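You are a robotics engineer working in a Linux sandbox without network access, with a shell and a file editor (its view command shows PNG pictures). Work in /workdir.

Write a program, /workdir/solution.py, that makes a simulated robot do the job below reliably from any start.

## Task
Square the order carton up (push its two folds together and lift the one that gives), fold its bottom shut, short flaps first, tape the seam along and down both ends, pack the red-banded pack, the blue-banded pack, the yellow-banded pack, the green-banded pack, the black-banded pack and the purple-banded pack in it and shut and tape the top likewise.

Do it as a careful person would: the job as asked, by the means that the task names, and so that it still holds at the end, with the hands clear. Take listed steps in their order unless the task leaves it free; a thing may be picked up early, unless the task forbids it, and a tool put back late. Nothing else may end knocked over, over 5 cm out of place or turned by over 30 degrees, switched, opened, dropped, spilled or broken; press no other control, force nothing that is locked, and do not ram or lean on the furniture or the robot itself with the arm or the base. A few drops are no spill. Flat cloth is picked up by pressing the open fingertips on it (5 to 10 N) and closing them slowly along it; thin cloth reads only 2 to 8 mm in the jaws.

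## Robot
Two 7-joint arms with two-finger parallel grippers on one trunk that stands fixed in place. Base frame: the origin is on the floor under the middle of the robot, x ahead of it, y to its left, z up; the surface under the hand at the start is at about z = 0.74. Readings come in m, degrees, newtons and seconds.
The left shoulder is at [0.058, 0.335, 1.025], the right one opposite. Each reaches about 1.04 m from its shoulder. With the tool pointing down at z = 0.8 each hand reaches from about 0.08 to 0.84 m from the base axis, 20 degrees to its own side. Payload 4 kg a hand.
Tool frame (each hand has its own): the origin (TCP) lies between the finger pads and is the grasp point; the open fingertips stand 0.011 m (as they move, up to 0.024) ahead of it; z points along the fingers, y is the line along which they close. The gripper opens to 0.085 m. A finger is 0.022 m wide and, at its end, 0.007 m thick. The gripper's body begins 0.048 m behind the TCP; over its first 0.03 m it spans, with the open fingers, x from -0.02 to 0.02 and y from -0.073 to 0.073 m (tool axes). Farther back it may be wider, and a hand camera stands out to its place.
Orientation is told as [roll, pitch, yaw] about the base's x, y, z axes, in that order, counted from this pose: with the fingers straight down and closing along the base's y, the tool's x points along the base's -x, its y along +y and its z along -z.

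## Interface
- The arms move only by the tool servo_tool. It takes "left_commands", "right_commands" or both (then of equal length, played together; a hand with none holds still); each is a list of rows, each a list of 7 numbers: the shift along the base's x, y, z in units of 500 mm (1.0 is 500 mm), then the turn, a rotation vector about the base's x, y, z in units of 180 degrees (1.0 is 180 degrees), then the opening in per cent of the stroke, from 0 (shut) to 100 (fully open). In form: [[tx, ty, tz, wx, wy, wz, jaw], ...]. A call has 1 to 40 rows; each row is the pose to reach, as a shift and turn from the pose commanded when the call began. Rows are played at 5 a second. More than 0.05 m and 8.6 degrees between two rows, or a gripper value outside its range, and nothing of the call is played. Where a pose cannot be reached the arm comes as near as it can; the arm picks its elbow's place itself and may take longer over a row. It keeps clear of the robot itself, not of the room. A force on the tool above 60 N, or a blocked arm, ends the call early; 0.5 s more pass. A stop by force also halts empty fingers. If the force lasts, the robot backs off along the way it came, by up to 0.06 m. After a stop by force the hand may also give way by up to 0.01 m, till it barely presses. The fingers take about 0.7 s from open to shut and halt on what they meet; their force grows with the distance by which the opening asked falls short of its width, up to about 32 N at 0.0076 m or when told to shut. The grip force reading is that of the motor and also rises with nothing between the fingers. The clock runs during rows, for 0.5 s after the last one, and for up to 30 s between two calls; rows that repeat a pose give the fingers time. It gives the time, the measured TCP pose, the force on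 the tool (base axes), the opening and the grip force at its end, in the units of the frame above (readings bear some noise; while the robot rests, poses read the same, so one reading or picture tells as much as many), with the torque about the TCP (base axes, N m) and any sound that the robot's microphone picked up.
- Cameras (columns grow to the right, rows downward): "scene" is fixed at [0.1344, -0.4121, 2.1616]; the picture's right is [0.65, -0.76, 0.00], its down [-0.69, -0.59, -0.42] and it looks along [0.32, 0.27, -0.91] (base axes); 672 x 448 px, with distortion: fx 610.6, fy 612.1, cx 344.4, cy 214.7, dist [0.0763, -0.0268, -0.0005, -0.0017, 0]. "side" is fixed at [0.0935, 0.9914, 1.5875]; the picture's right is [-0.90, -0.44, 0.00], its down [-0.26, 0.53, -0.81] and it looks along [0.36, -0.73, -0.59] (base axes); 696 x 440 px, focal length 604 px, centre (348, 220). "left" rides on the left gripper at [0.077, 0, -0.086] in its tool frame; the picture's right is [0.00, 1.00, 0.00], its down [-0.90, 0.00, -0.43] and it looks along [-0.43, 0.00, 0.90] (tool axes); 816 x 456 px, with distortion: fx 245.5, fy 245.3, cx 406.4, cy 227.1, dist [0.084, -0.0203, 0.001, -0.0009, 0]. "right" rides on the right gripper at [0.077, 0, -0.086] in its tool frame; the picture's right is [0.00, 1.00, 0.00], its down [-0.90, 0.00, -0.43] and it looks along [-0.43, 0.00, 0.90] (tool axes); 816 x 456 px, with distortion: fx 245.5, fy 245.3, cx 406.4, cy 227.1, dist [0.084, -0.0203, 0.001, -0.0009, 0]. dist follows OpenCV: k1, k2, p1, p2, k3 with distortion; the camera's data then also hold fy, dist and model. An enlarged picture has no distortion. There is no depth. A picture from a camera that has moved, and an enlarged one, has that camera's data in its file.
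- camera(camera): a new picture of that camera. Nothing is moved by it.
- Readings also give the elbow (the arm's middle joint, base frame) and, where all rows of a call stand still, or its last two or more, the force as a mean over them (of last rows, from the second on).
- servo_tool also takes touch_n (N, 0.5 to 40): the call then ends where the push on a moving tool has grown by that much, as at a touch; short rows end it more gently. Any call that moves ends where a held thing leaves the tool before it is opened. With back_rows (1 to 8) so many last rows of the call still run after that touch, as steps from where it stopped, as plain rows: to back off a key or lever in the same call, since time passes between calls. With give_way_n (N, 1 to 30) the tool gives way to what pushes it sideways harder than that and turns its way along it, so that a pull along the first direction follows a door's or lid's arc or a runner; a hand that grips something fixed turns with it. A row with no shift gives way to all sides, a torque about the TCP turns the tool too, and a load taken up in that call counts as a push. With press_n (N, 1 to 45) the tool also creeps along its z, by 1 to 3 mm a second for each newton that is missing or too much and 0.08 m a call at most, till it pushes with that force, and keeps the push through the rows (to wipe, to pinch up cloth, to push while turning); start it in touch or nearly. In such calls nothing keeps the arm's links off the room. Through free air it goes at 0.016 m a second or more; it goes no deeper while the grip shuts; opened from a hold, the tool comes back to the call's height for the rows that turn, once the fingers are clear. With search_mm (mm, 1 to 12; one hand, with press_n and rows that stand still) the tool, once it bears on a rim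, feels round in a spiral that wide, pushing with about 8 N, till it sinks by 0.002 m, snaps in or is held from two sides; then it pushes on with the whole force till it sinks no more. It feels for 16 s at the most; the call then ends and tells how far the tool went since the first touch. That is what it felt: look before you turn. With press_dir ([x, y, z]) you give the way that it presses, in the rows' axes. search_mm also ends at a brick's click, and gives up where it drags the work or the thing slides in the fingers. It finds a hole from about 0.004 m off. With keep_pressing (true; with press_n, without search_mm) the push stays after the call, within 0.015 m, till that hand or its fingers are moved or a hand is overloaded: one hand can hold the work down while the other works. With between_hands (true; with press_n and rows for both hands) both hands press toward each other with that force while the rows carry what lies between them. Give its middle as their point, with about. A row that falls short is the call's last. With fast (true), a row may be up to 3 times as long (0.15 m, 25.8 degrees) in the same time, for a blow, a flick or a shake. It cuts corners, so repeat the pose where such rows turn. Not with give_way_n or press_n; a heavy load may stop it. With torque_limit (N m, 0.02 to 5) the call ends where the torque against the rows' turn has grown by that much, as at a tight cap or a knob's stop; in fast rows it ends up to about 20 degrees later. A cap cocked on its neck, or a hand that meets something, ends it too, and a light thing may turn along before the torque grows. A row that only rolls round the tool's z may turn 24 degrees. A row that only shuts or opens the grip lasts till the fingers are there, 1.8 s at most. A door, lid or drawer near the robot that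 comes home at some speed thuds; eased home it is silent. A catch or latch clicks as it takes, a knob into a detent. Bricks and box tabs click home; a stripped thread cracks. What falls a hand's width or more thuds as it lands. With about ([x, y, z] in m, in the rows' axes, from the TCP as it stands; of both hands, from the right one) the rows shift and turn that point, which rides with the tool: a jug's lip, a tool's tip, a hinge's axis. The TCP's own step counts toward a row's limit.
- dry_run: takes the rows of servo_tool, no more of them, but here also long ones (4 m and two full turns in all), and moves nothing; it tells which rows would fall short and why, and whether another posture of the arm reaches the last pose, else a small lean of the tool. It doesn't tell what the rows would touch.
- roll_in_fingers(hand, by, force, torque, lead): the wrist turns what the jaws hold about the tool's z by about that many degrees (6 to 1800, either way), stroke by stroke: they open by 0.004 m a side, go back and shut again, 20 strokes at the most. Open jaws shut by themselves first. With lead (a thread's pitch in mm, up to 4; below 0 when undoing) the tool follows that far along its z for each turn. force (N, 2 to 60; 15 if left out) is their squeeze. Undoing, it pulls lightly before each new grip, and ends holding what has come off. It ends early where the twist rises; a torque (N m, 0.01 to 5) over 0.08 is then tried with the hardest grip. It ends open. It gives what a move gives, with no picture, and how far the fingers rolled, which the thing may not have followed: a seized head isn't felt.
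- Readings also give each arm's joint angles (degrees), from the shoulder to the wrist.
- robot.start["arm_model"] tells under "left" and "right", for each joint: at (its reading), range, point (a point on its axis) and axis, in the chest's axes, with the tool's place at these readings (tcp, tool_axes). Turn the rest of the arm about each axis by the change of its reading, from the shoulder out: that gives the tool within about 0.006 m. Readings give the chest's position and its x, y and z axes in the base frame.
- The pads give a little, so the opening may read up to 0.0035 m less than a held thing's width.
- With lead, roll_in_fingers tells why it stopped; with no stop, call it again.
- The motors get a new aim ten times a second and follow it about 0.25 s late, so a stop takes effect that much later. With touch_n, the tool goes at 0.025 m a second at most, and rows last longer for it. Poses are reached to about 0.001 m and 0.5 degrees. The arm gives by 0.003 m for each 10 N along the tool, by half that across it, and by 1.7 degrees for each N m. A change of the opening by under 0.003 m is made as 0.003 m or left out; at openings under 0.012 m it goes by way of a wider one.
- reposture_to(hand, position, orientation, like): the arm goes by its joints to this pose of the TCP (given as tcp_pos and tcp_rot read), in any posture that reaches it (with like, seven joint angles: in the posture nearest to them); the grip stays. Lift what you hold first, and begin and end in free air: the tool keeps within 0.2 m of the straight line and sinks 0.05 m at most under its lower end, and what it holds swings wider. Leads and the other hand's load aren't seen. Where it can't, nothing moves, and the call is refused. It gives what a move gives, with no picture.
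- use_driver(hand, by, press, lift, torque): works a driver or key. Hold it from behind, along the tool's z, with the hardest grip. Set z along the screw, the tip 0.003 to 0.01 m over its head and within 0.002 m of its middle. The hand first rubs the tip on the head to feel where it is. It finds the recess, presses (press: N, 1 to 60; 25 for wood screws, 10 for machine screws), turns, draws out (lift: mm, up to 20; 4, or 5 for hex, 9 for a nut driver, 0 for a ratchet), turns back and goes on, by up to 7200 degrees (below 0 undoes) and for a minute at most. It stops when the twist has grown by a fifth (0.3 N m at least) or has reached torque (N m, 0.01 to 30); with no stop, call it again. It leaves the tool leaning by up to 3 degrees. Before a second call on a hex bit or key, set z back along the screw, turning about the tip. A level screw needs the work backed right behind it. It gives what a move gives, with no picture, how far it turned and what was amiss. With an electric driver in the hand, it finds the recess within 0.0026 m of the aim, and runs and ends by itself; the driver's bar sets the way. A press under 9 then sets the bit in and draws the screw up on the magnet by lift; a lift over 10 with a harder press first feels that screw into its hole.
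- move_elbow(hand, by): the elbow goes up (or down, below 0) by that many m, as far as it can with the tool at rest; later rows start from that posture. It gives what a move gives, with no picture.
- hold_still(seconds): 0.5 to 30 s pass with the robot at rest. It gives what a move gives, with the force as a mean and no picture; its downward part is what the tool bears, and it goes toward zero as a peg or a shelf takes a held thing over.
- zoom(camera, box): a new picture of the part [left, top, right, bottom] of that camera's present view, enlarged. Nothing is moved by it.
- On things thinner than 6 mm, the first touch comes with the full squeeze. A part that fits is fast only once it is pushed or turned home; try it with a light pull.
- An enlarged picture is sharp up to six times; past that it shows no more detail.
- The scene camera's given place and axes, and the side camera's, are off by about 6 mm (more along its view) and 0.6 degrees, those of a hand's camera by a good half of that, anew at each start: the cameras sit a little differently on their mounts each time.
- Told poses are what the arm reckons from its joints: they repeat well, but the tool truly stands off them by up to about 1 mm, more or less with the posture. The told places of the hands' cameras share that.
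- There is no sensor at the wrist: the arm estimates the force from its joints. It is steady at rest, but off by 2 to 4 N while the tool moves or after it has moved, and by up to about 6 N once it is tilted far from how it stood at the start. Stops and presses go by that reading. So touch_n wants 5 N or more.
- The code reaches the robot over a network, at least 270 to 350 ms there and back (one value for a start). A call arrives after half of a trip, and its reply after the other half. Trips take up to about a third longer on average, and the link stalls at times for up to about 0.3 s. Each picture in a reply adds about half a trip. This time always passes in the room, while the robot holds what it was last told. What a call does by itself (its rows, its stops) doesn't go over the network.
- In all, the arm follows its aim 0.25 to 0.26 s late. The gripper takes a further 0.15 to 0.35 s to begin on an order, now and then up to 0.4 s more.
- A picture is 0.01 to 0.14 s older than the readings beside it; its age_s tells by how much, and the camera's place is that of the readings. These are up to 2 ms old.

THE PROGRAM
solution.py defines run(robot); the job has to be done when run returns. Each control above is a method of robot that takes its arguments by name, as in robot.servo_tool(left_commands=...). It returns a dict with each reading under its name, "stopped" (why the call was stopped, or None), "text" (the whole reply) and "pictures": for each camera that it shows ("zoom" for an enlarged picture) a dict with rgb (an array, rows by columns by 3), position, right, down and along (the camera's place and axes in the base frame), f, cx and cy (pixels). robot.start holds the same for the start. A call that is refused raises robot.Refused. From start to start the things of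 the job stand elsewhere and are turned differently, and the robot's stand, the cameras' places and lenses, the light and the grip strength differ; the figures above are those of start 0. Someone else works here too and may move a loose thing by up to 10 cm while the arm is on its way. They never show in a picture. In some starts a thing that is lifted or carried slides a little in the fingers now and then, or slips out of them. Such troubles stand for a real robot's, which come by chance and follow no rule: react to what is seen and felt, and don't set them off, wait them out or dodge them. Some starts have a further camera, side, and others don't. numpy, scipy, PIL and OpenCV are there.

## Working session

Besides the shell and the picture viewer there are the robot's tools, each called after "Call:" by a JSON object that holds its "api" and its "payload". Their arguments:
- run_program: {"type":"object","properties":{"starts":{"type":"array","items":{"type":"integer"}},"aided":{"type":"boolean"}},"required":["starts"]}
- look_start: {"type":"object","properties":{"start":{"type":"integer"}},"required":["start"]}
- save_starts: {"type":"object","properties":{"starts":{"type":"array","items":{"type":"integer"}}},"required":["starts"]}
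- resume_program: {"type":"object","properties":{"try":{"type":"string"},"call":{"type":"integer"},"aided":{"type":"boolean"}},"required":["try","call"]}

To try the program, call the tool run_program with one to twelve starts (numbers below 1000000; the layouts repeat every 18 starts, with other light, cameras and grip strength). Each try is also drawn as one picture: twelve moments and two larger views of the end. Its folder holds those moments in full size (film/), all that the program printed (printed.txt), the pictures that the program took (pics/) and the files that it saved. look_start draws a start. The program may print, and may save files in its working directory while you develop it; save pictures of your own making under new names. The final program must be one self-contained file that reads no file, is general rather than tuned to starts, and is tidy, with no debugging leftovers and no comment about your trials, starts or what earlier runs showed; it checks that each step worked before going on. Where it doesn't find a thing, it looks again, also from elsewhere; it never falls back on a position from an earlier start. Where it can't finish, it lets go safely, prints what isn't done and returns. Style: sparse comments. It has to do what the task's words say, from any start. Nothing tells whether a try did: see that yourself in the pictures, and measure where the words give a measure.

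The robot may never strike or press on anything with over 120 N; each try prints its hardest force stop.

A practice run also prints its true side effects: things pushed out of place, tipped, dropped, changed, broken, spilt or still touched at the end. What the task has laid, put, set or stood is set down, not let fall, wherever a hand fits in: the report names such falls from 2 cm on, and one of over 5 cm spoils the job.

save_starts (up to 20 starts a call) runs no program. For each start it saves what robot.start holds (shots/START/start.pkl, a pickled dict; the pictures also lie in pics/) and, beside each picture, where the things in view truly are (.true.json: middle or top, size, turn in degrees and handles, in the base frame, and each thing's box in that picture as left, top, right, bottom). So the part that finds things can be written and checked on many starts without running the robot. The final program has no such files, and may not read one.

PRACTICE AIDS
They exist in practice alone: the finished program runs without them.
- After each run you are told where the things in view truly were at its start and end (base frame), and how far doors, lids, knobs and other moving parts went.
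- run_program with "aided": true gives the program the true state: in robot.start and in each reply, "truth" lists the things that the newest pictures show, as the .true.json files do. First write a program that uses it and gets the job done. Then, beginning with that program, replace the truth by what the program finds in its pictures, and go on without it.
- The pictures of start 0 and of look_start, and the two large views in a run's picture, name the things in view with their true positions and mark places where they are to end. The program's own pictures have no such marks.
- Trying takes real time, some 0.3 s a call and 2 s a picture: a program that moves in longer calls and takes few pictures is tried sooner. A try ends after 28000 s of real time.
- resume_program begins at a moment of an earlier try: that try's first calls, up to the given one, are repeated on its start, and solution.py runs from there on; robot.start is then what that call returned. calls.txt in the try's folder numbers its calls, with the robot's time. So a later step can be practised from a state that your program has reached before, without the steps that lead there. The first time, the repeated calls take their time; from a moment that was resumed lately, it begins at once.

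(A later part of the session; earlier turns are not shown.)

```bash
cd /workdir && grep -n "give\b\|def give" dev/core.py dev/job.py; grep -n "ajar" -B2 -A8 dev/see.py | head -120; grep -n "def open_up" -A36 dev/final_077.py
```

```text
dev/core.py:238:    def give(self, hand):
dev/job.py:143:            show(bot, 'ledge %.1f' % (1000 * bot.give("right")))
dev/job.py:147:        show(bot, 'left off %.1f' % (1000 * bot.give("right")))
dev/job.py:148:        require(not again or bot.give("right") > 0.002, "the fold has slipped from under the hand")
130-
131-
132:def flat_outline(eye, count, ajar=0):
133-    """The flat carton, or the same with its short walls raised by that angle."""
134-    out, steps = np.repeat(V(X, -X, Y, -Y), 2 * count, 0), np.tile(np.linspace(-0.9, 0.9, 2 * count), 4)[:, None]
135:    points, (s, c) = (out + steps * np.cross(out, Z)) * V(HALF_TUBE, HALF_FLAT, 0), sincos(ajar)
136-    points += np.minimum(HALF_FLAT - points[:, 1:2], 2 * (HALF_WIDE - SKIN)) * V(0, 1 - c, s)
137-    return [(layer, points, out) for layer in ("tone", "tan")]
138-
139-
140-def flaps_outline(creased, eye, count):
141-    """So many flaps are creased, in the order of folding; the cut edges of the upright ones show the board's flutes."""
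142-    steps = np.linspace(-0.85, 0.85, 2 * count)[:, None]
143-    end, length = steps * HALF_WIDE * X - SHORT_DROP * Z, HALF_LONG
--
276-
277-def locate_flat(views, near, spread, squeezed):
278:    """The carton in each view. Once squeezed it may stand ajar, by the skew on which the views agree best."""
279:    options = [[locate(view, partial(flat_outline, ajar=ajar), near, spread, LOOSE["flat carton"][2])._replace(skew=ajar)
280:                for view in views] for ajar in [0, *range(12, 75 * squeezed, 6)]]
281-    return max(options, key=lambda fits: sum(f.score for f in fits) - 8 * min(norm(fits[0].place - fits[-1].place), 0.03))
282-
283-
284-def locate_loose(name, view, near, spread, squeezed=False):
285-    """A fallen gun's skew tells how far it has rolled over."""
286-    outline, height, yaws, seed = LOOSE[name]
287-    near = V(*near[:2], TABLE + height)
288-    if name == "flat carton":
1304:    def open_up(self):
1305-        bot, gun = self.bot, self.seen["tape gun"]
1306-        tube = Carton(self.spot - 0.02 * Y, 0, TABLE + 2 * HALF_WIDE + SKIN, 0, HALF_TUBE - SKIN)
1307-        flat = self.seen["flat carton"]
1308-        if flat.score < 0.45 or self.retrying:
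1309-            flat = self.find("flat carton")
1310-        for _ in range(4):
1311-            ways = squaring(flat, tube, gun)
1312-            for h in SIDE:
1313-                bot.reach(h, sum(ways[h], []))
1314-            fits = [locate_loose("flat carton", self.view(h), flat.place, 0.12) for h in SIDE]
1315-            before, flat = flat, Fit(*(np.mean(v, 0) for v in zip(*fits))) if same_pose(*fits) else best_of(fits)
1316-            self.seen["flat carton"] = flat
1317-            require(flat.score > 0.45, "the flat carton is not under the hands")
1318-            if same_pose(flat, before, 0.02):
1319-                break
1320-        ways, squeezes = squaring(flat, tube, gun), []
1321-        for stage, speed in enumerate((0.1, 0.1, 0.04, 0.025)):
1322-            bot.move(speed, hold=2, **{h: ways[h][stage] for h in SIDE})
1323-            squeezes.append(bot.squeeze(Y))
1324-        require(squeezes[-1] - squeezes[1] > 6, "the fingers do not hold the folds")
1325-        bot.move(0.06, hold=2, **{h: ways[h][4] for h in SIDE})
1326-        over, back, off, away = ways["right"][5:]
1327-        bot.move(0.05, hold=35, right=over)
1328-        press = bot.force("right")[2]
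1329-        bot.move(0.05, hold=3, right=back)
1330-        bot.move(0.015, hold=3, right=off)
1331-        bot.move(0.15, hold=2, right=away)
1332-        require(press - bot.force("right")[2] > 4, "the carton has not opened")
1333-        self.expect(tube)
1334-
1335-    def turn(self, goal, rising, half, grip, camera, slants, offset=0.0):
1336-        """A quarter turn of the carton; rising and camera are given along its t, n and z."""
1337-        c = self.find_carton("right", [self.carton, goal] if self.retrying else ())
1338-        if c.top[2] == goal.top[2]:
1339-            return
1340-        axes = V(c.t, c.n, Z)
```

```bash
cd /workdir && cat dev/core.py; cat mk2; cat lg
```

```text
"""Squares a carton, tapes its bottom, packs it and tapes its top."""
from collections import namedtuple
from contextlib import suppress
from copy import copy
from functools import partial

import cv2
import numpy as np
from scipy.optimize import least_squares
from scipy.spatial.transform import Rotation

X, Y, Z = np.eye(3)
DOWN = np.diag([-1.0, 1.0, -1.0])
SIDE, OTHER = {"left": 1, "right": -1}, {"left": "right", "right": "left"}
TABLE = 0.74

# Arm: upper arm, forearm, wrist to TCP; the mast stands behind the chest.
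UPPER, FORE, HAND = 0.4208, 0.3143, 0.3095
MAST = np.array([-0.06, 0.0])
PAD = 0.011
ELBOW_IN, ELBOW_OUT = -0.05, 0.42
# Degrees a row; a joint that has to go faster makes the arm swing its elbow.
JOINT_STEP = 7
HAND_BALLS = np.array([(0, 0, -0.23, 0.05), (0.02, 0, -0.16, 0.07), (0.077, 0, -0.086, 0.025),
                       (0, 0, -0.08, 0.07), (0, 0.035, 0, 0.025), (0, -0.035, 0, 0.025)])

Plan = namedtuple("Plan", "q margin cost acts")


class Trouble(Exception):
    pass


def require(condition, complaint):
    if not condition:
        raise Trouble(complaint)


def V(*values):
    return np.array(values, float)


def norm(v):
    return np.linalg.norm(v, axis=-1)


def unit(v):
    v = np.asarray(v, float)
    return v / np.maximum(norm(v), 1e-12)[..., None]


def sincos(degrees):
    return np.sin(np.radians(degrees)), np.cos(np.radians(degrees))


def rot(axis, degrees):
    return Rotation.from_rotvec(unit(axis) * np.radians(degrees)).as_matrix()


def rotvec(R):
    return Rotation.from_matrix(R).as_rotvec()


def heading(v):
    return np.degrees(np.arctan2(v[1], v[0]))


def wrap(degrees, period=360):
    return (degrees + period / 2) % period - period / 2


def pointing(fingers, camera):
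    """Tool axes with the fingers along one direction and the camera toward another."""
    z = unit(fingers)
    x = unit(camera - z * (camera @ z))
    return np.column_stack([x, np.cross(z, x), z])


def leaning(toward, degrees, camera=None):
    s, c = sincos(degrees)
    return pointing(-toward * s - Z * c, toward if camera is None else camera)


def tip_length(jaw):
    return 0.0245 - 0.05715 * (1 - np.sqrt(1 - ((jaw * 0.000425 - 0.005) / 0.05715) ** 2))


def tips_at(point, R, jaw, x=0.0, y=0.0):
    """Waypoint that puts the place (x, y) of the fingertips' end on a point."""
    return point - R @ V(x, y, tip_length(jaw)), R, jaw


def shifted(waypoint, by):
    return (waypoint[0] + by, *waypoint[1:])


def steps_between(a, b, step, turn):
    angle = np.degrees(norm(rotvec(b[1] @ a[1].T)))
    return max(1, int(np.ceil(max(norm(b[0] - a[0]) / step, angle / turn) - 1e-6)))


def between(a, b, count):
    turn = rotvec(b[1] @ a[1].T)
    return [(a[0] + f * (b[0] - a[0]), Rotation.from_rotvec(f * turn).as_matrix() @ a[1], *b[2:])
            for f in np.arange(1, count + 1) / count]


def filled(path):
    poses = [path[0]]
    for a, b in zip(path, path[1:]):
        poses += between(a, b, steps_between(a, b, 0.025, 5))
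    return poses


def free_ways(a, b, side):
    """Ways from a to b: straight or bowed, rolling the hand one way round or the other."""
    axis = np.cross(a[1][:, 2], b[1][:, 2])
    tilt = np.degrees(np.arctan2(norm(axis), a[1][:, 2] @ b[1][:, 2]))
    roll = np.degrees(rotvec((rot(axis, tilt) @ a[1]).T @ b[1])[2])
    bows = 0 * Z, V(-0.02, 0, 0.1), V(-0.1, 0, 0.04), V(-0.02, 0.1 * side, 0.05)
    return [[(a[0] + f * (b[0] - a[0]) + 2 * np.sqrt(f - f * f) * bow, rot(axis, f * tilt) @ a[1] @ rot(Z, f * r), b[2])
             for f in np.arange(1, 9) / 8]
            for bow in bows for r in (roll, roll - np.copysign(360, roll))]


def awkwardness(q):
    """A shoulder or wrist that is bent backward, or an elbow turned in, leaves few ways on."""
    return 12 * (q[1] < 0) + 25 * (q[5] < 0) + 0.15 * max(q[2] - 25, 0)


def merit(plan):
    return min(plan.margin, 20) - plan.cost - awkwardness(plan.q)


def thinned(plans):
    """The best plan for each posture."""
    return list({tuple(np.round(p.q / 15)): p for p in sorted(plans, key=merit)}.values())


class Arm:
    """Kinematics of one arm, for many postures at a time."""

    def __init__(self, model, chest, axes):
        self.zero = V(*model["at"])
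        self.low, self.high = np.array(model["range"]).T
        self.points = np.array(model["point"]) @ axes + chest
        self.axes = unit(np.array(model["axis"]) @ axes)
        self.tcp = V(*model["tcp"]) @ axes + chest
        self.tool = (np.array(model["tool_axes"]) @ axes).T

    def forward(self, q):
        R, t = np.tile(np.eye(3), (len(q), 1, 1)), np.zeros((len(q), 3))
        points, axes = [], []
        for point, axis, angle in zip(self.points, self.axes, (q - self.zero).T):
            points.append(R @ point + t)
            axes.append(R @ axis)
            s, c = sincos(angle[:, None, None])
            K = np.cross(np.eye(3), axis)
            R = R @ (np.eye(3) + s * K + (1 - c) * (K @ K))
            t = points[-1] - R @ point
        return R @ self.tcp + t, R @ self.tool, np.stack(points, 1), np.stack(axes, 1)

    def solve(self, q, pose, elbow=None, rounds=3):
        """Least joint motion to a pose, which is also how the arm follows its rows."""
        for _ in range(rounds):
            p, R, points, axes = self.forward(q)
            J = [np.cross(axes, p[:, None] - points), 0.3 * axes]
            e = [pose[0] - p, 0.3 * rotvec(pose[1] @ R.transpose(0, 2, 1))]
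            if elbow is not None:
                J.append(0.1 * np.cross(axes, points[:, 3:4] - points) * (np.arange(7) < 3)[:, None])
                e.append(0.1 * (elbow - points[:, 3]))
            J, e = np.concatenate(J, 2), np.concatenate(e, 1)
            dq = np.linalg.solve(J @ J.transpose(0, 2, 1) + 2e-5 * np.eye(7), J @ e[..., None])[..., 0]
            q = q + np.degrees(dq * np.minimum(1, 0.3 / (abs(dq).max(1, keepdims=True) + 1e-9)))
        return q, norm(e[:, :6])

    def postures(self, pose):
        shoulder = self.points[1]
        line = pose[0] - HAND * pose[1][:, 2] - shoulder
        along = (UPPER ** 2 - FORE ** 2 + line @ line) / (2 * norm(line))
        u = unit(line)
        up = unit(Z - u * u[2])
        s, c = sincos(np.arange(-80, 81, 10)[:, None])
        elbows = shoulder + along * u + np.sqrt(max(UPPER ** 2 - along ** 2, 1e-6)) * (c * up + s * np.cross(up, u))
        q = self.solve(np.tile(self.zero, (len(s), 1)), pose, elbows, 40)[0]
        q = np.where(wrap(q[:, 1:2]) > 0, q, q * V(1, -1, 1, 1, 1, 1, 1) + V(180, 0, 180, 0, 0, 0, 0))
        q = np.where(wrap(q[:, 5:6]) > 0, q, q * V(1, 1, 1, 1, 1, -1, 1) + V(0, 0, 0, 0, 180, 0, 180))
        return wrap(self.solve(q, pose, rounds=4)[0])

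    def drawn_in(self, pose, most=0.69):
        """The pose, shifted level toward the shoulder as far as the arm needs."""
        line = pose[0] - HAND * pose[1][:, 2] - self.points[1]
        excess = norm(line[:2]) - np.sqrt(most ** 2 - line[2] ** 2)
        return shifted(pose, -max(excess, 0) * unit(line * V(1, 1, 0)))

    def slack(self, q):
        """Degrees left to the nearest joint's end."""
        return (np.minimum(q - self.low, self.high - q) * V(1, 1, 1, 3, 1, 2, 1)).min(1)

    def bend(self, q):
        """Degrees from a straight shoulder or wrist, where the arm's way cannot be foreseen."""
        return 1 + abs(q[:, [1, 5]]).min(1)

    def balls(self, q, load):
        """Middles and radii of balls that cover the arm, the hand and its load."""
        p, R, points, _ = self.forward(q)
        links = [points[:, i] + f * (points[:, i + 2] - points[:, i]) for i in (1, 3) for f in (0.25, 0.5, 0.75, 1)]
        tool = V(*HAND_BALLS, *load)
        middles = np.concatenate([np.stack(links, 1), p[:, None] + tool[:, :3] @ R.transpose(0, 2, 1)], 1)
        return middles, np.r_[np.full(len(links), 0.05), tool[:, 3]]


class Bot:
    """Moves the hands through waypoints (position, axes, opening) given in the base frame."""

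    def __init__(self, robot):
        self.robot = robot
        self.now = start = robot.start
        chest, axes = V(*start["chest position"]), np.array(start["chest axes"])
        self.arm = {h: Arm(start["arm_model"][h], chest, axes) for h in SIDE}
        self.aim = {h: (*self.pose(h), 100.0) for h in SIDE}
        self.load = {h: [] for h in SIDE}
        self.way_back = {}
        self.wall = -np.inf
        self.elbow_out = dict.fromkeys(SIDE, ELBOW_IN)
        self.things = []

    def pose(self, hand):
        R = Rotation.from_euler("xyz", self.now[hand + "_tcp_rot"], degrees=True).as_matrix()
        return V(*self.now[hand + "_tcp_pos"]), R @ DOWN

    def joints(self, hand):
        return np.array([self.now[hand + "_joint angles"]], float)

    def force(self, hand):
        return V(*self.now[hand + "_ft_force"])

    def give(self, hand):
        """How far the hand is held up above its aim."""
        return self.pose(hand)[0][2] - self.aim[hand][0][2]

    def squeeze(self, line):
        return (self.force("left") - self.force("right")) @ line * np.sign(line[1]) / 2

    def width(self, hand):
        return self.now[hand + "_gripper_width"]

    def move(self, speed=0.2, turn=40, hold=0, touch=None, **paths):
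        """Plays the hands' waypoints together; returns whether a touch ended them."""
        paths = {h: p if isinstance(p, list) else [p] for h, p in paths.items()}
        last, rows, q = dict(self.aim), {h: [] for h in SIDE}, {h: self.joints(h) for h in paths}
        for i in range(max(map(len, paths.values()))):
            goal = {h: paths[h][i] if i < len(paths.get(h, ())) else last[h] for h in SIDE}
            count, haste = max(steps_between(last[h], goal[h], speed / 5, turn / 5) for h in SIDE), 1
            for h in paths:
                for pose in between(last[h], goal[h], count):
                    before, q[h] = q[h], self.arm[h].solve(q[h], pose)[0]
                    haste = np.clip(abs(q[h] - before).max() / JOINT_STEP, haste, 4)
            for h in SIDE:
                rows[h] += between(last[h], goal[h], int(np.ceil(count * haste)))
            last = goal
        rows = {h: r + r[-1:] * hold for h, r in rows.items()}
        hands, stops = list(paths), 0
        while rows["left"]:
            done = self.play({h: rows[h][:40] for h in hands}, touch)
            rows = {h: r[done:] for h, r in rows.items()}
            stopped = self.now["stopped"]
            self.check_loads()
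            if stopped and "as much as was asked" in stopped:
                return True
            if stopped:
                stops += 1
                if "left the tool" not in stopped or stops > 6:
                    raise Trouble(stopped.split(";")[0])
                hands = list(SIDE)
                count = max(steps_between(self.aim[h], rows[h][0], speed / 5, turn / 5) for h in SIDE)
                rows = {h: between(self.aim[h], r[0], count) + r[1:] for h, r in rows.items()}
        return False

    def play(self, rows, touch):
        """One call; returns how many rows were played."""
        commands = {"touch_n": touch} if touch else {}
        for h, poses in rows.items():
            p0, R0, _ = self.aim[h]
            commands[h + "_commands"] = [np.r_[(p - p0) / 0.5, rotvec(R @ R0.T) / np.pi, jaw].tolist()
                                         for p, R, jaw in poses]
        self.now = self.robot.servo_tool(**commands)
        text, stopped = self.now["text"], self.now["stopped"]
        done = len(poses)
        if stopped:
            words = stopped.split()
            done = int(words[3].strip(":,")) - 1 if words[:3] == ["stopped", "in", "row"] else done - 1
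        for h, poses in rows.items():
            self.aim[h] = poses[min(done, len(poses) - 1)]
        if stopped or "hand out of reach" in text:
            self.aim = {h: (*self.pose(h), self.aim[h][2]) for h in SIDE}
        if not stopped and "hand out of reach" in text:
            raise Trouble("a pose is out of reach")
        return done

    def check_loads(self):
        for h in SIDE:
            if self.load[h] and (h + " hand): the held thing left" in (self.now["stopped"] or "") or self.width(h) < 0.012):
                self.now = self.robot.hold_still(seconds=1)
                if self.width(h) < 0.012 or self.now[h + "_gripper_force"] < 3:
                    self.load[h] = []
                    raise Trouble("the %s hand lost its load" % h)

    def shift(self, speed=0.2, hold=0, **by):
        self.move(speed, hold=hold, **{h: shifted(self.aim[h], d) for h, d in by.items()})

    def grip(self, hand, jaw):
        self.move(hold=2, **{hand: (*self.aim[hand][:2], jaw)})

    def room(self, hand, q, travelling=True):
        """Least clearance of the arm in mm; on free ways the things on the table count too."""
        middles, radii = self.arm[hand].balls(q, self.load[hand])
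        elbow = 0.25 * np.minimum(SIDE[hand] * middles[:, 3:4, 1] - self.elbow_out[hand], middles[:, 3:4, 2] - TABLE - 0.3) + radii
        gaps = [middles[..., 1] - self.wall, np.minimum(norm(middles[..., :2] - MAST) - 0.06, elbow)]
        if travelling:
            other = OTHER[hand]
            theirs, their_radii = self.arm[other].balls(self.joints(other), self.load[other])
            gaps.append((norm(middles[:, :, None] - theirs[0]) - their_radii).min(2) - 0.01)
            gaps.append(middles[..., 2] - TABLE - 0.06)
            gaps += [thing.distance(middles) for thing in self.things]
        return 1000 * (np.array(gaps) - radii).min(2)

    def margin(self, hand, q, allowance):
        room = self.room(hand, q, False) if allowance is None else self.room(hand, q) + allowance
        return np.minimum(self.arm[hand].slack(q), room.min(0))

    def foresee(self, hand, q, path, allowance=None):
        """Worst margin (degrees or mm) along a path for each posture, and the postures at its end."""
        arm, margins = self.arm[hand], []
        for pose in filled(path):
            after, miss = arm.solve(q, pose)
            margins += [self.margin(hand, after, allowance), 40 - abs(after - q).max(1), 50 - 2e4 * miss, arm.bend(after)]
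            q = after
        return np.min(margins, 0), q

    def swung(self, hand, plans, goals, allowance):
        """The plans, carried on by the joints straight to each of these postures."""
        more = []
        for plan in plans:
            ways = np.linspace(plan.q + 0 * goals, goals, 21).reshape(-1, 7)
            tcp = self.arm[hand].forward(ways)[0].reshape(21, -1, 3)
            stray = norm(tcp - np.linspace(tcp[0], tcp[-1], 21)).max(0)
            sink = np.minimum(tcp[0, :, 2], tcp[-1, :, 2]) - tcp[..., 2].min(0)
            room = self.margin(hand, ways, allowance).reshape(21, -1).min(0)
            margins = np.min([room, 1000 * (0.19 - stray), 1000 * (0.05 - sink)], 0)
            more += [Plan(q, min(m, plan.margin), plan.cost + 2 + 0.01 * norm(q - plan.q), plan.acts + [(self.swing, q)])
                     for q, m in zip(goals, margins) if m > 0]
        return thinned(more)

    def elbowed(self, hand, plans, pose, allowance, doubt=0.015):
        """The plans, and each followed by raising or lowering the elbow, if its side of the top is beyond doubt."""
        arm, more = self.arm[hand], list(plans)
        for step in (8, -8) if plans else ():
            q = np.array([p.q for p in plans])
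            margins = np.array([p.margin for p in plans])
            shoulder, elbow, wrist = arm.forward(q)[2][:, 1::2].transpose(1, 0, 2)
            across = unit(np.cross(wrist - shoulder, Z))
            aside = ((elbow - shoulder) * across).sum(1)
            for k in range(1, 11):
                place = shoulder + Rotation.from_rotvec(unit(wrist - shoulder) * np.radians(step * k)).apply(elbow - shoulder)
                q = arm.solve(arm.solve(q, pose, place)[0], pose, rounds=1)[0]
                sure = np.minimum(abs(aside), ((place - shoulder) * across).sum(1) * np.sign(aside)) > doubt
                margins = np.where(sure, np.min([margins, self.margin(hand, q, allowance), arm.bend(q)], 0), -1)
                more += [Plan(q[i], margins[i], p.cost + 1 + 0.1 * k, p.acts + [(self.elbow_to, place[i, 2])])
                         for i, p in enumerate(plans) if margins[i] > 0]
        return thinned(more)

    def followed(self, hand, plans, path, allowance=None, acts=(), cost=0):
        """The plans that can go on along a path."""
        if not plans:
            return []
        margins, ends = self.foresee(hand, np.array([p.q for p in plans]), path, allowance)
        return [Plan(q, min(m, p.margin), p.cost + cost, p.acts + list(acts))
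                for p, m, q in zip(plans, margins, ends) if m > 0]

    def travelled(self, hand, plans, start, goal, effort, allowance=None):
        """The plans, carried on through free air; more effort brings in the elbow and longer ways."""
        ways = free_ways(start, goal, SIDE[hand])[:1 if effort < 2 else 2 if allowance is None else None]
        doubt = 0.04 if allowance is None else 0.015
        if effort >= 2:
            plans = self.elbowed(hand, plans, start, allowance, doubt)
        plans = thinned([p for i, way in enumerate(ways)
                         for p in self.followed(hand, plans, [start] + way, allowance, [(self.glide, way)], 0.3 * i)])
        return self.elbowed(hand, plans, goal, allowance, doubt) if effort else plans

    def onward(self, hand, plans, paths, effort):
        """The plans from which all the paths can be run, with the margin that is left for that."""
        plans = self.followed(hand, plans, paths[0], acts=[None])
        for before, path in zip(paths, paths[1:]):
            plans = self.followed(hand, self.travelled(hand, plans, before[-1], path[0], effort + 1), path)
        return [p._replace(acts=p.acts[:p.acts.index(None)]) for p in plans]

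    def plans(self, hand, paths, goals, effort, allowance):
        """Ways to the first path; efforts 3 to 5 swing by the joints at the goal, at the start or all the way."""
        plans, start = self.present(hand), self.aim[hand]
        if effort >= 4:
            plans = self.swung(hand, plans, self.arm[hand].postures(start) if effort == 4 else goals, allowance)
        if effort < 5:
            plans = self.travelled(hand, plans, start, paths[0][0], effort, allowance)
        if effort == 3:
            plans = self.swung(hand, sorted(plans, key=merit)[-3:], goals, allowance)
        return self.onward(hand, plans, paths, effort)

    def present(self, hand):
        return [Plan(self.joints(hand)[0], 99, 0, [])]

    def reach(self, hand, *paths, detour=True):
        """Goes through free air to the first path's start, in a posture that suits all the paths."""
        paths = [p if isinstance(p, list) else [p] for p in paths]
        goals = self.arm[hand].postures(paths[0][0])
        efforts, failed = (0, 1, 2, 3, 4) if self.load[hand] else (0, 1, 2, 5, 3, 4), []
        for _ in range(9):
            ends = np.minimum(self.room(hand, self.joints(hand)), self.room(hand, goals).max(1, keepdims=True))
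            allowance, found = np.maximum(0, 16 - ends), []
            for effort in efforts:
                if effort not in failed and not any(p.margin > 9 and awkwardness(p.q) < 3 for p, _ in found):
                    found += [(p, effort) for p in self.plans(hand, paths, goals, effort, allowance)]
            if detour and not self.load[hand] and not any(p.margin > 5 and awkwardness(p.q) < 5 for p, _ in found):
                self.park(hand)
                detour, failed = False, []
                continue
            if not found:
                break
            best, effort = max(found, key=lambda f: merit(f[0]))
            before = self.joints(hand)
            if not self.carry_out(hand, best.acts, allowance):
                if abs(self.joints(hand) - before).max() < 2:
                    failed.append(effort)
                continue
            if best.acts[-1][0] != self.glide:
                self.move(**{hand: paths[0][0]})
            if any(p.margin > min(7, best.margin / 2) for p in self.onward(hand, self.present(hand), paths, effort)):
                return
        raise Trouble("the %s arm finds no clear way" % hand)

    def comfort(self, hand, *paths):
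        """The margin with which the paths can be run from the best posture."""
        plans = [Plan(q, 99, 0, []) for q in self.arm[hand].postures(paths[0][0])]
        return max([min(p.margin, 25) for p in self.onward(hand, plans, paths, 1)], default=0)

    def clearance(self, path):
        """Millimetres between the hand and the things on the table."""
        middles = np.array([p + HAND_BALLS[:, :3] @ R.T for p, R, _ in path])
        return 1000 * min([(thing.distance(middles) - HAND_BALLS[:, 3]).min() for thing in self.things], default=1)

    def easiest(self, hand, options):
        """The first of these paths that the arm runs with ease, or else the least cramped."""
        margins = []
        for path in options:
            clearance = self.clearance(path)
            margins.append(min(clearance, self.comfort(hand, path)) if clearance > 0 else clearance)
            if margins[-1] > 15:
                break
        require(max(margins) > 0, "the %s hand has no room" % hand)
        return options[np.argmax(margins)]

    def park(self, hand):
        place = V(0.42, max(0.34 * SIDE[hand], self.wall + 0.22), 1.06)
        if norm(self.aim[hand][0] - place) > 0.005:
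            self.reach(hand, (place, pointing(-Z, X), 100), detour=False)

    def rise(self, hand, height):
        p, R, jaw = self.aim[hand]
        jaw = jaw if self.load[hand] else max(jaw, 40)
        self.grip(hand, jaw)
        if self.now[hand + "_elbow"][1] < self.wall + 0.05:
            self.elbow_to(hand, self.now[hand + "_elbow"][2] + 0.05)
        self.move(0.1, **{hand: self.arm[hand].drawn_in((V(*p[:2], max(p[2] + 0.02, height)), R, jaw), 0.72)})

    def part(self):
        """Draws the higher hand aside where the arms have come too close to go on."""
        (left, left_radii), (right, right_radii) = (self.arm[h].balls(self.joints(h), []) for h in SIDE)
        lines = left[0][:, None] - right[0]
        gaps = norm(lines) - left_radii[:, None] - right_radii
        if gaps.min() < 0.03:
            hand = max(SIDE, key=lambda h: self.aim[h][0][2])
            self.shift(0.1, **{hand: 0.06 * SIDE[hand] * unit(lines.reshape(-1, 3)[gaps.argmin()] * V(1, 1, 0))})

    def pick(self, hand, grasp, widths, load):
        """Goes down to a grasp with open jaws, which then have to shut to within the widths."""
        self.move(0.1, **{hand: shifted(grasp, 0.045 * unit(self.aim[hand][0] - grasp[0]))})
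        require(not self.move(0.025, touch=15, **{hand: grasp}), "something is in the %s hand's way" % hand)
        self.grip(hand, 0)
        if not widths[0] < self.width(hand) < widths[1]:
            show(self, 'missed')
            self.grip(hand, grasp[2])
            raise Trouble("the %s hand missed its grasp" % hand)
        self.load[hand] = load

    def lay_back(self, hand):
        *way, rest, away = self.way_back[hand]
        self.reach(hand, way + [rest])
        self.move(0.1, **{hand: way + [shifted(rest, 0.025 * Z)]})
        self.set_down(hand, rest, away)

    def set_down(self, hand, rest, away):
        self.move(0.025, touch=15, **{hand: rest})
        self.load[hand] = []
        self.grip(hand, away[2])
        self.move(0.15, **{hand: away})

    def ease(self, hand, path):
        """Moves the elbow, with the hand at rest, if the path needs it."""
        path = [self.aim[hand]] + path
        plans = self.followed(hand, self.elbowed(hand, self.present(hand), path[0], None), path)
        for act, what in max(plans or self.present(hand), key=merit).acts:
            act(hand, what)
            self.move(**{hand: path[0]})

    def carry_out(self, hand, acts, allowance):
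        """Stops short, and says so, where the arm stands too differently from the plan."""
        with suppress(self.robot.Refused):
            for act, what in acts:
                if act != self.glide:
                    act(hand, what)
                elif not self.glide(hand, what, allowance):
                    return False
            return True
        return False

    def glide(self, hand, way, allowance):
        """Goes bit by bit where a slightly different posture would not get through."""
        while way:
            postures = self.joints(hand) + np.outer((0, 10, -10), np.arange(7) == 2)
            margins = self.foresee(hand, postures, [self.aim[hand]] + way, allowance)[0]
            if margins[0] <= 0:
                return False
            count = len(way) if margins.min() > -10 or len(filled([self.aim[hand]] + way)) < 10 else 2
            self.move(**{hand: way[:count]})
            way = way[count:]
        return True

    def elbow_to(self, hand, height):
        """A long way down begins with a short step, which keeps the elbow on its side."""
        if height < self.now[hand + "_elbow"][2] - 0.03:
            self.settle(hand, self.robot.move_elbow(hand=hand, by=-0.015))
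        by = height - self.now[hand + "_elbow"][2]
        self.settle(hand, self.robot.move_elbow(hand=hand, by=float(by + np.copysign(0.004, by))))

    def swing(self, hand, q):
        p, R = self.arm[hand].forward(q[None])[:2]
        angles = Rotation.from_matrix(R[0] @ DOWN).as_euler("xyz", degrees=True)
        self.settle(hand, self.robot.reposture_to(hand=hand, position=p[0].tolist(),
                                                  orientation=angles.tolist(), like=q.tolist()))

    def settle(self, hand, reply):
        self.now = reply
        for h in SIDE if reply["stopped"] else [hand]:
            self.aim[h] = (*self.pose(h), self.aim[h][2])
        self.check_loads()
        if reply["stopped"]:
            raise Trouble(reply["stopped"].split(";")[0])
#!/bin/bash
# mk2 [RUN STEP [STOP]] ; extra code from dev/x.py
cd /workdir; cat dev/core.py dev/see.py dev/steps.py dev/job.py dev/dbg.py dev/x.py > solution.py
if [ -n "$1" ] && [ "$1" != - ]; then echo "STATE='$(cat runs/$1/state$2.txt)'" >> solution.py; grep -h "^== $2 " runs/$1/log.txt; fi
if [ -n "$3" ]; then echo "STOP=$3" >> solution.py; fi
python3 -m py_compile solution.py
#!/bin/bash
# lg RUN [grep -v pattern]
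for d in /workdir/runs/$1*; do echo "--- ${d##*/}"; grep -v "^  elbow\|^  swing\|${2:-zzzz}" $d/log.txt | sed 's/  */ /g; s/stopped in row/row/; s/the held thing left the tool/LEFT/' | cut -c1-${W:-130}; done
```

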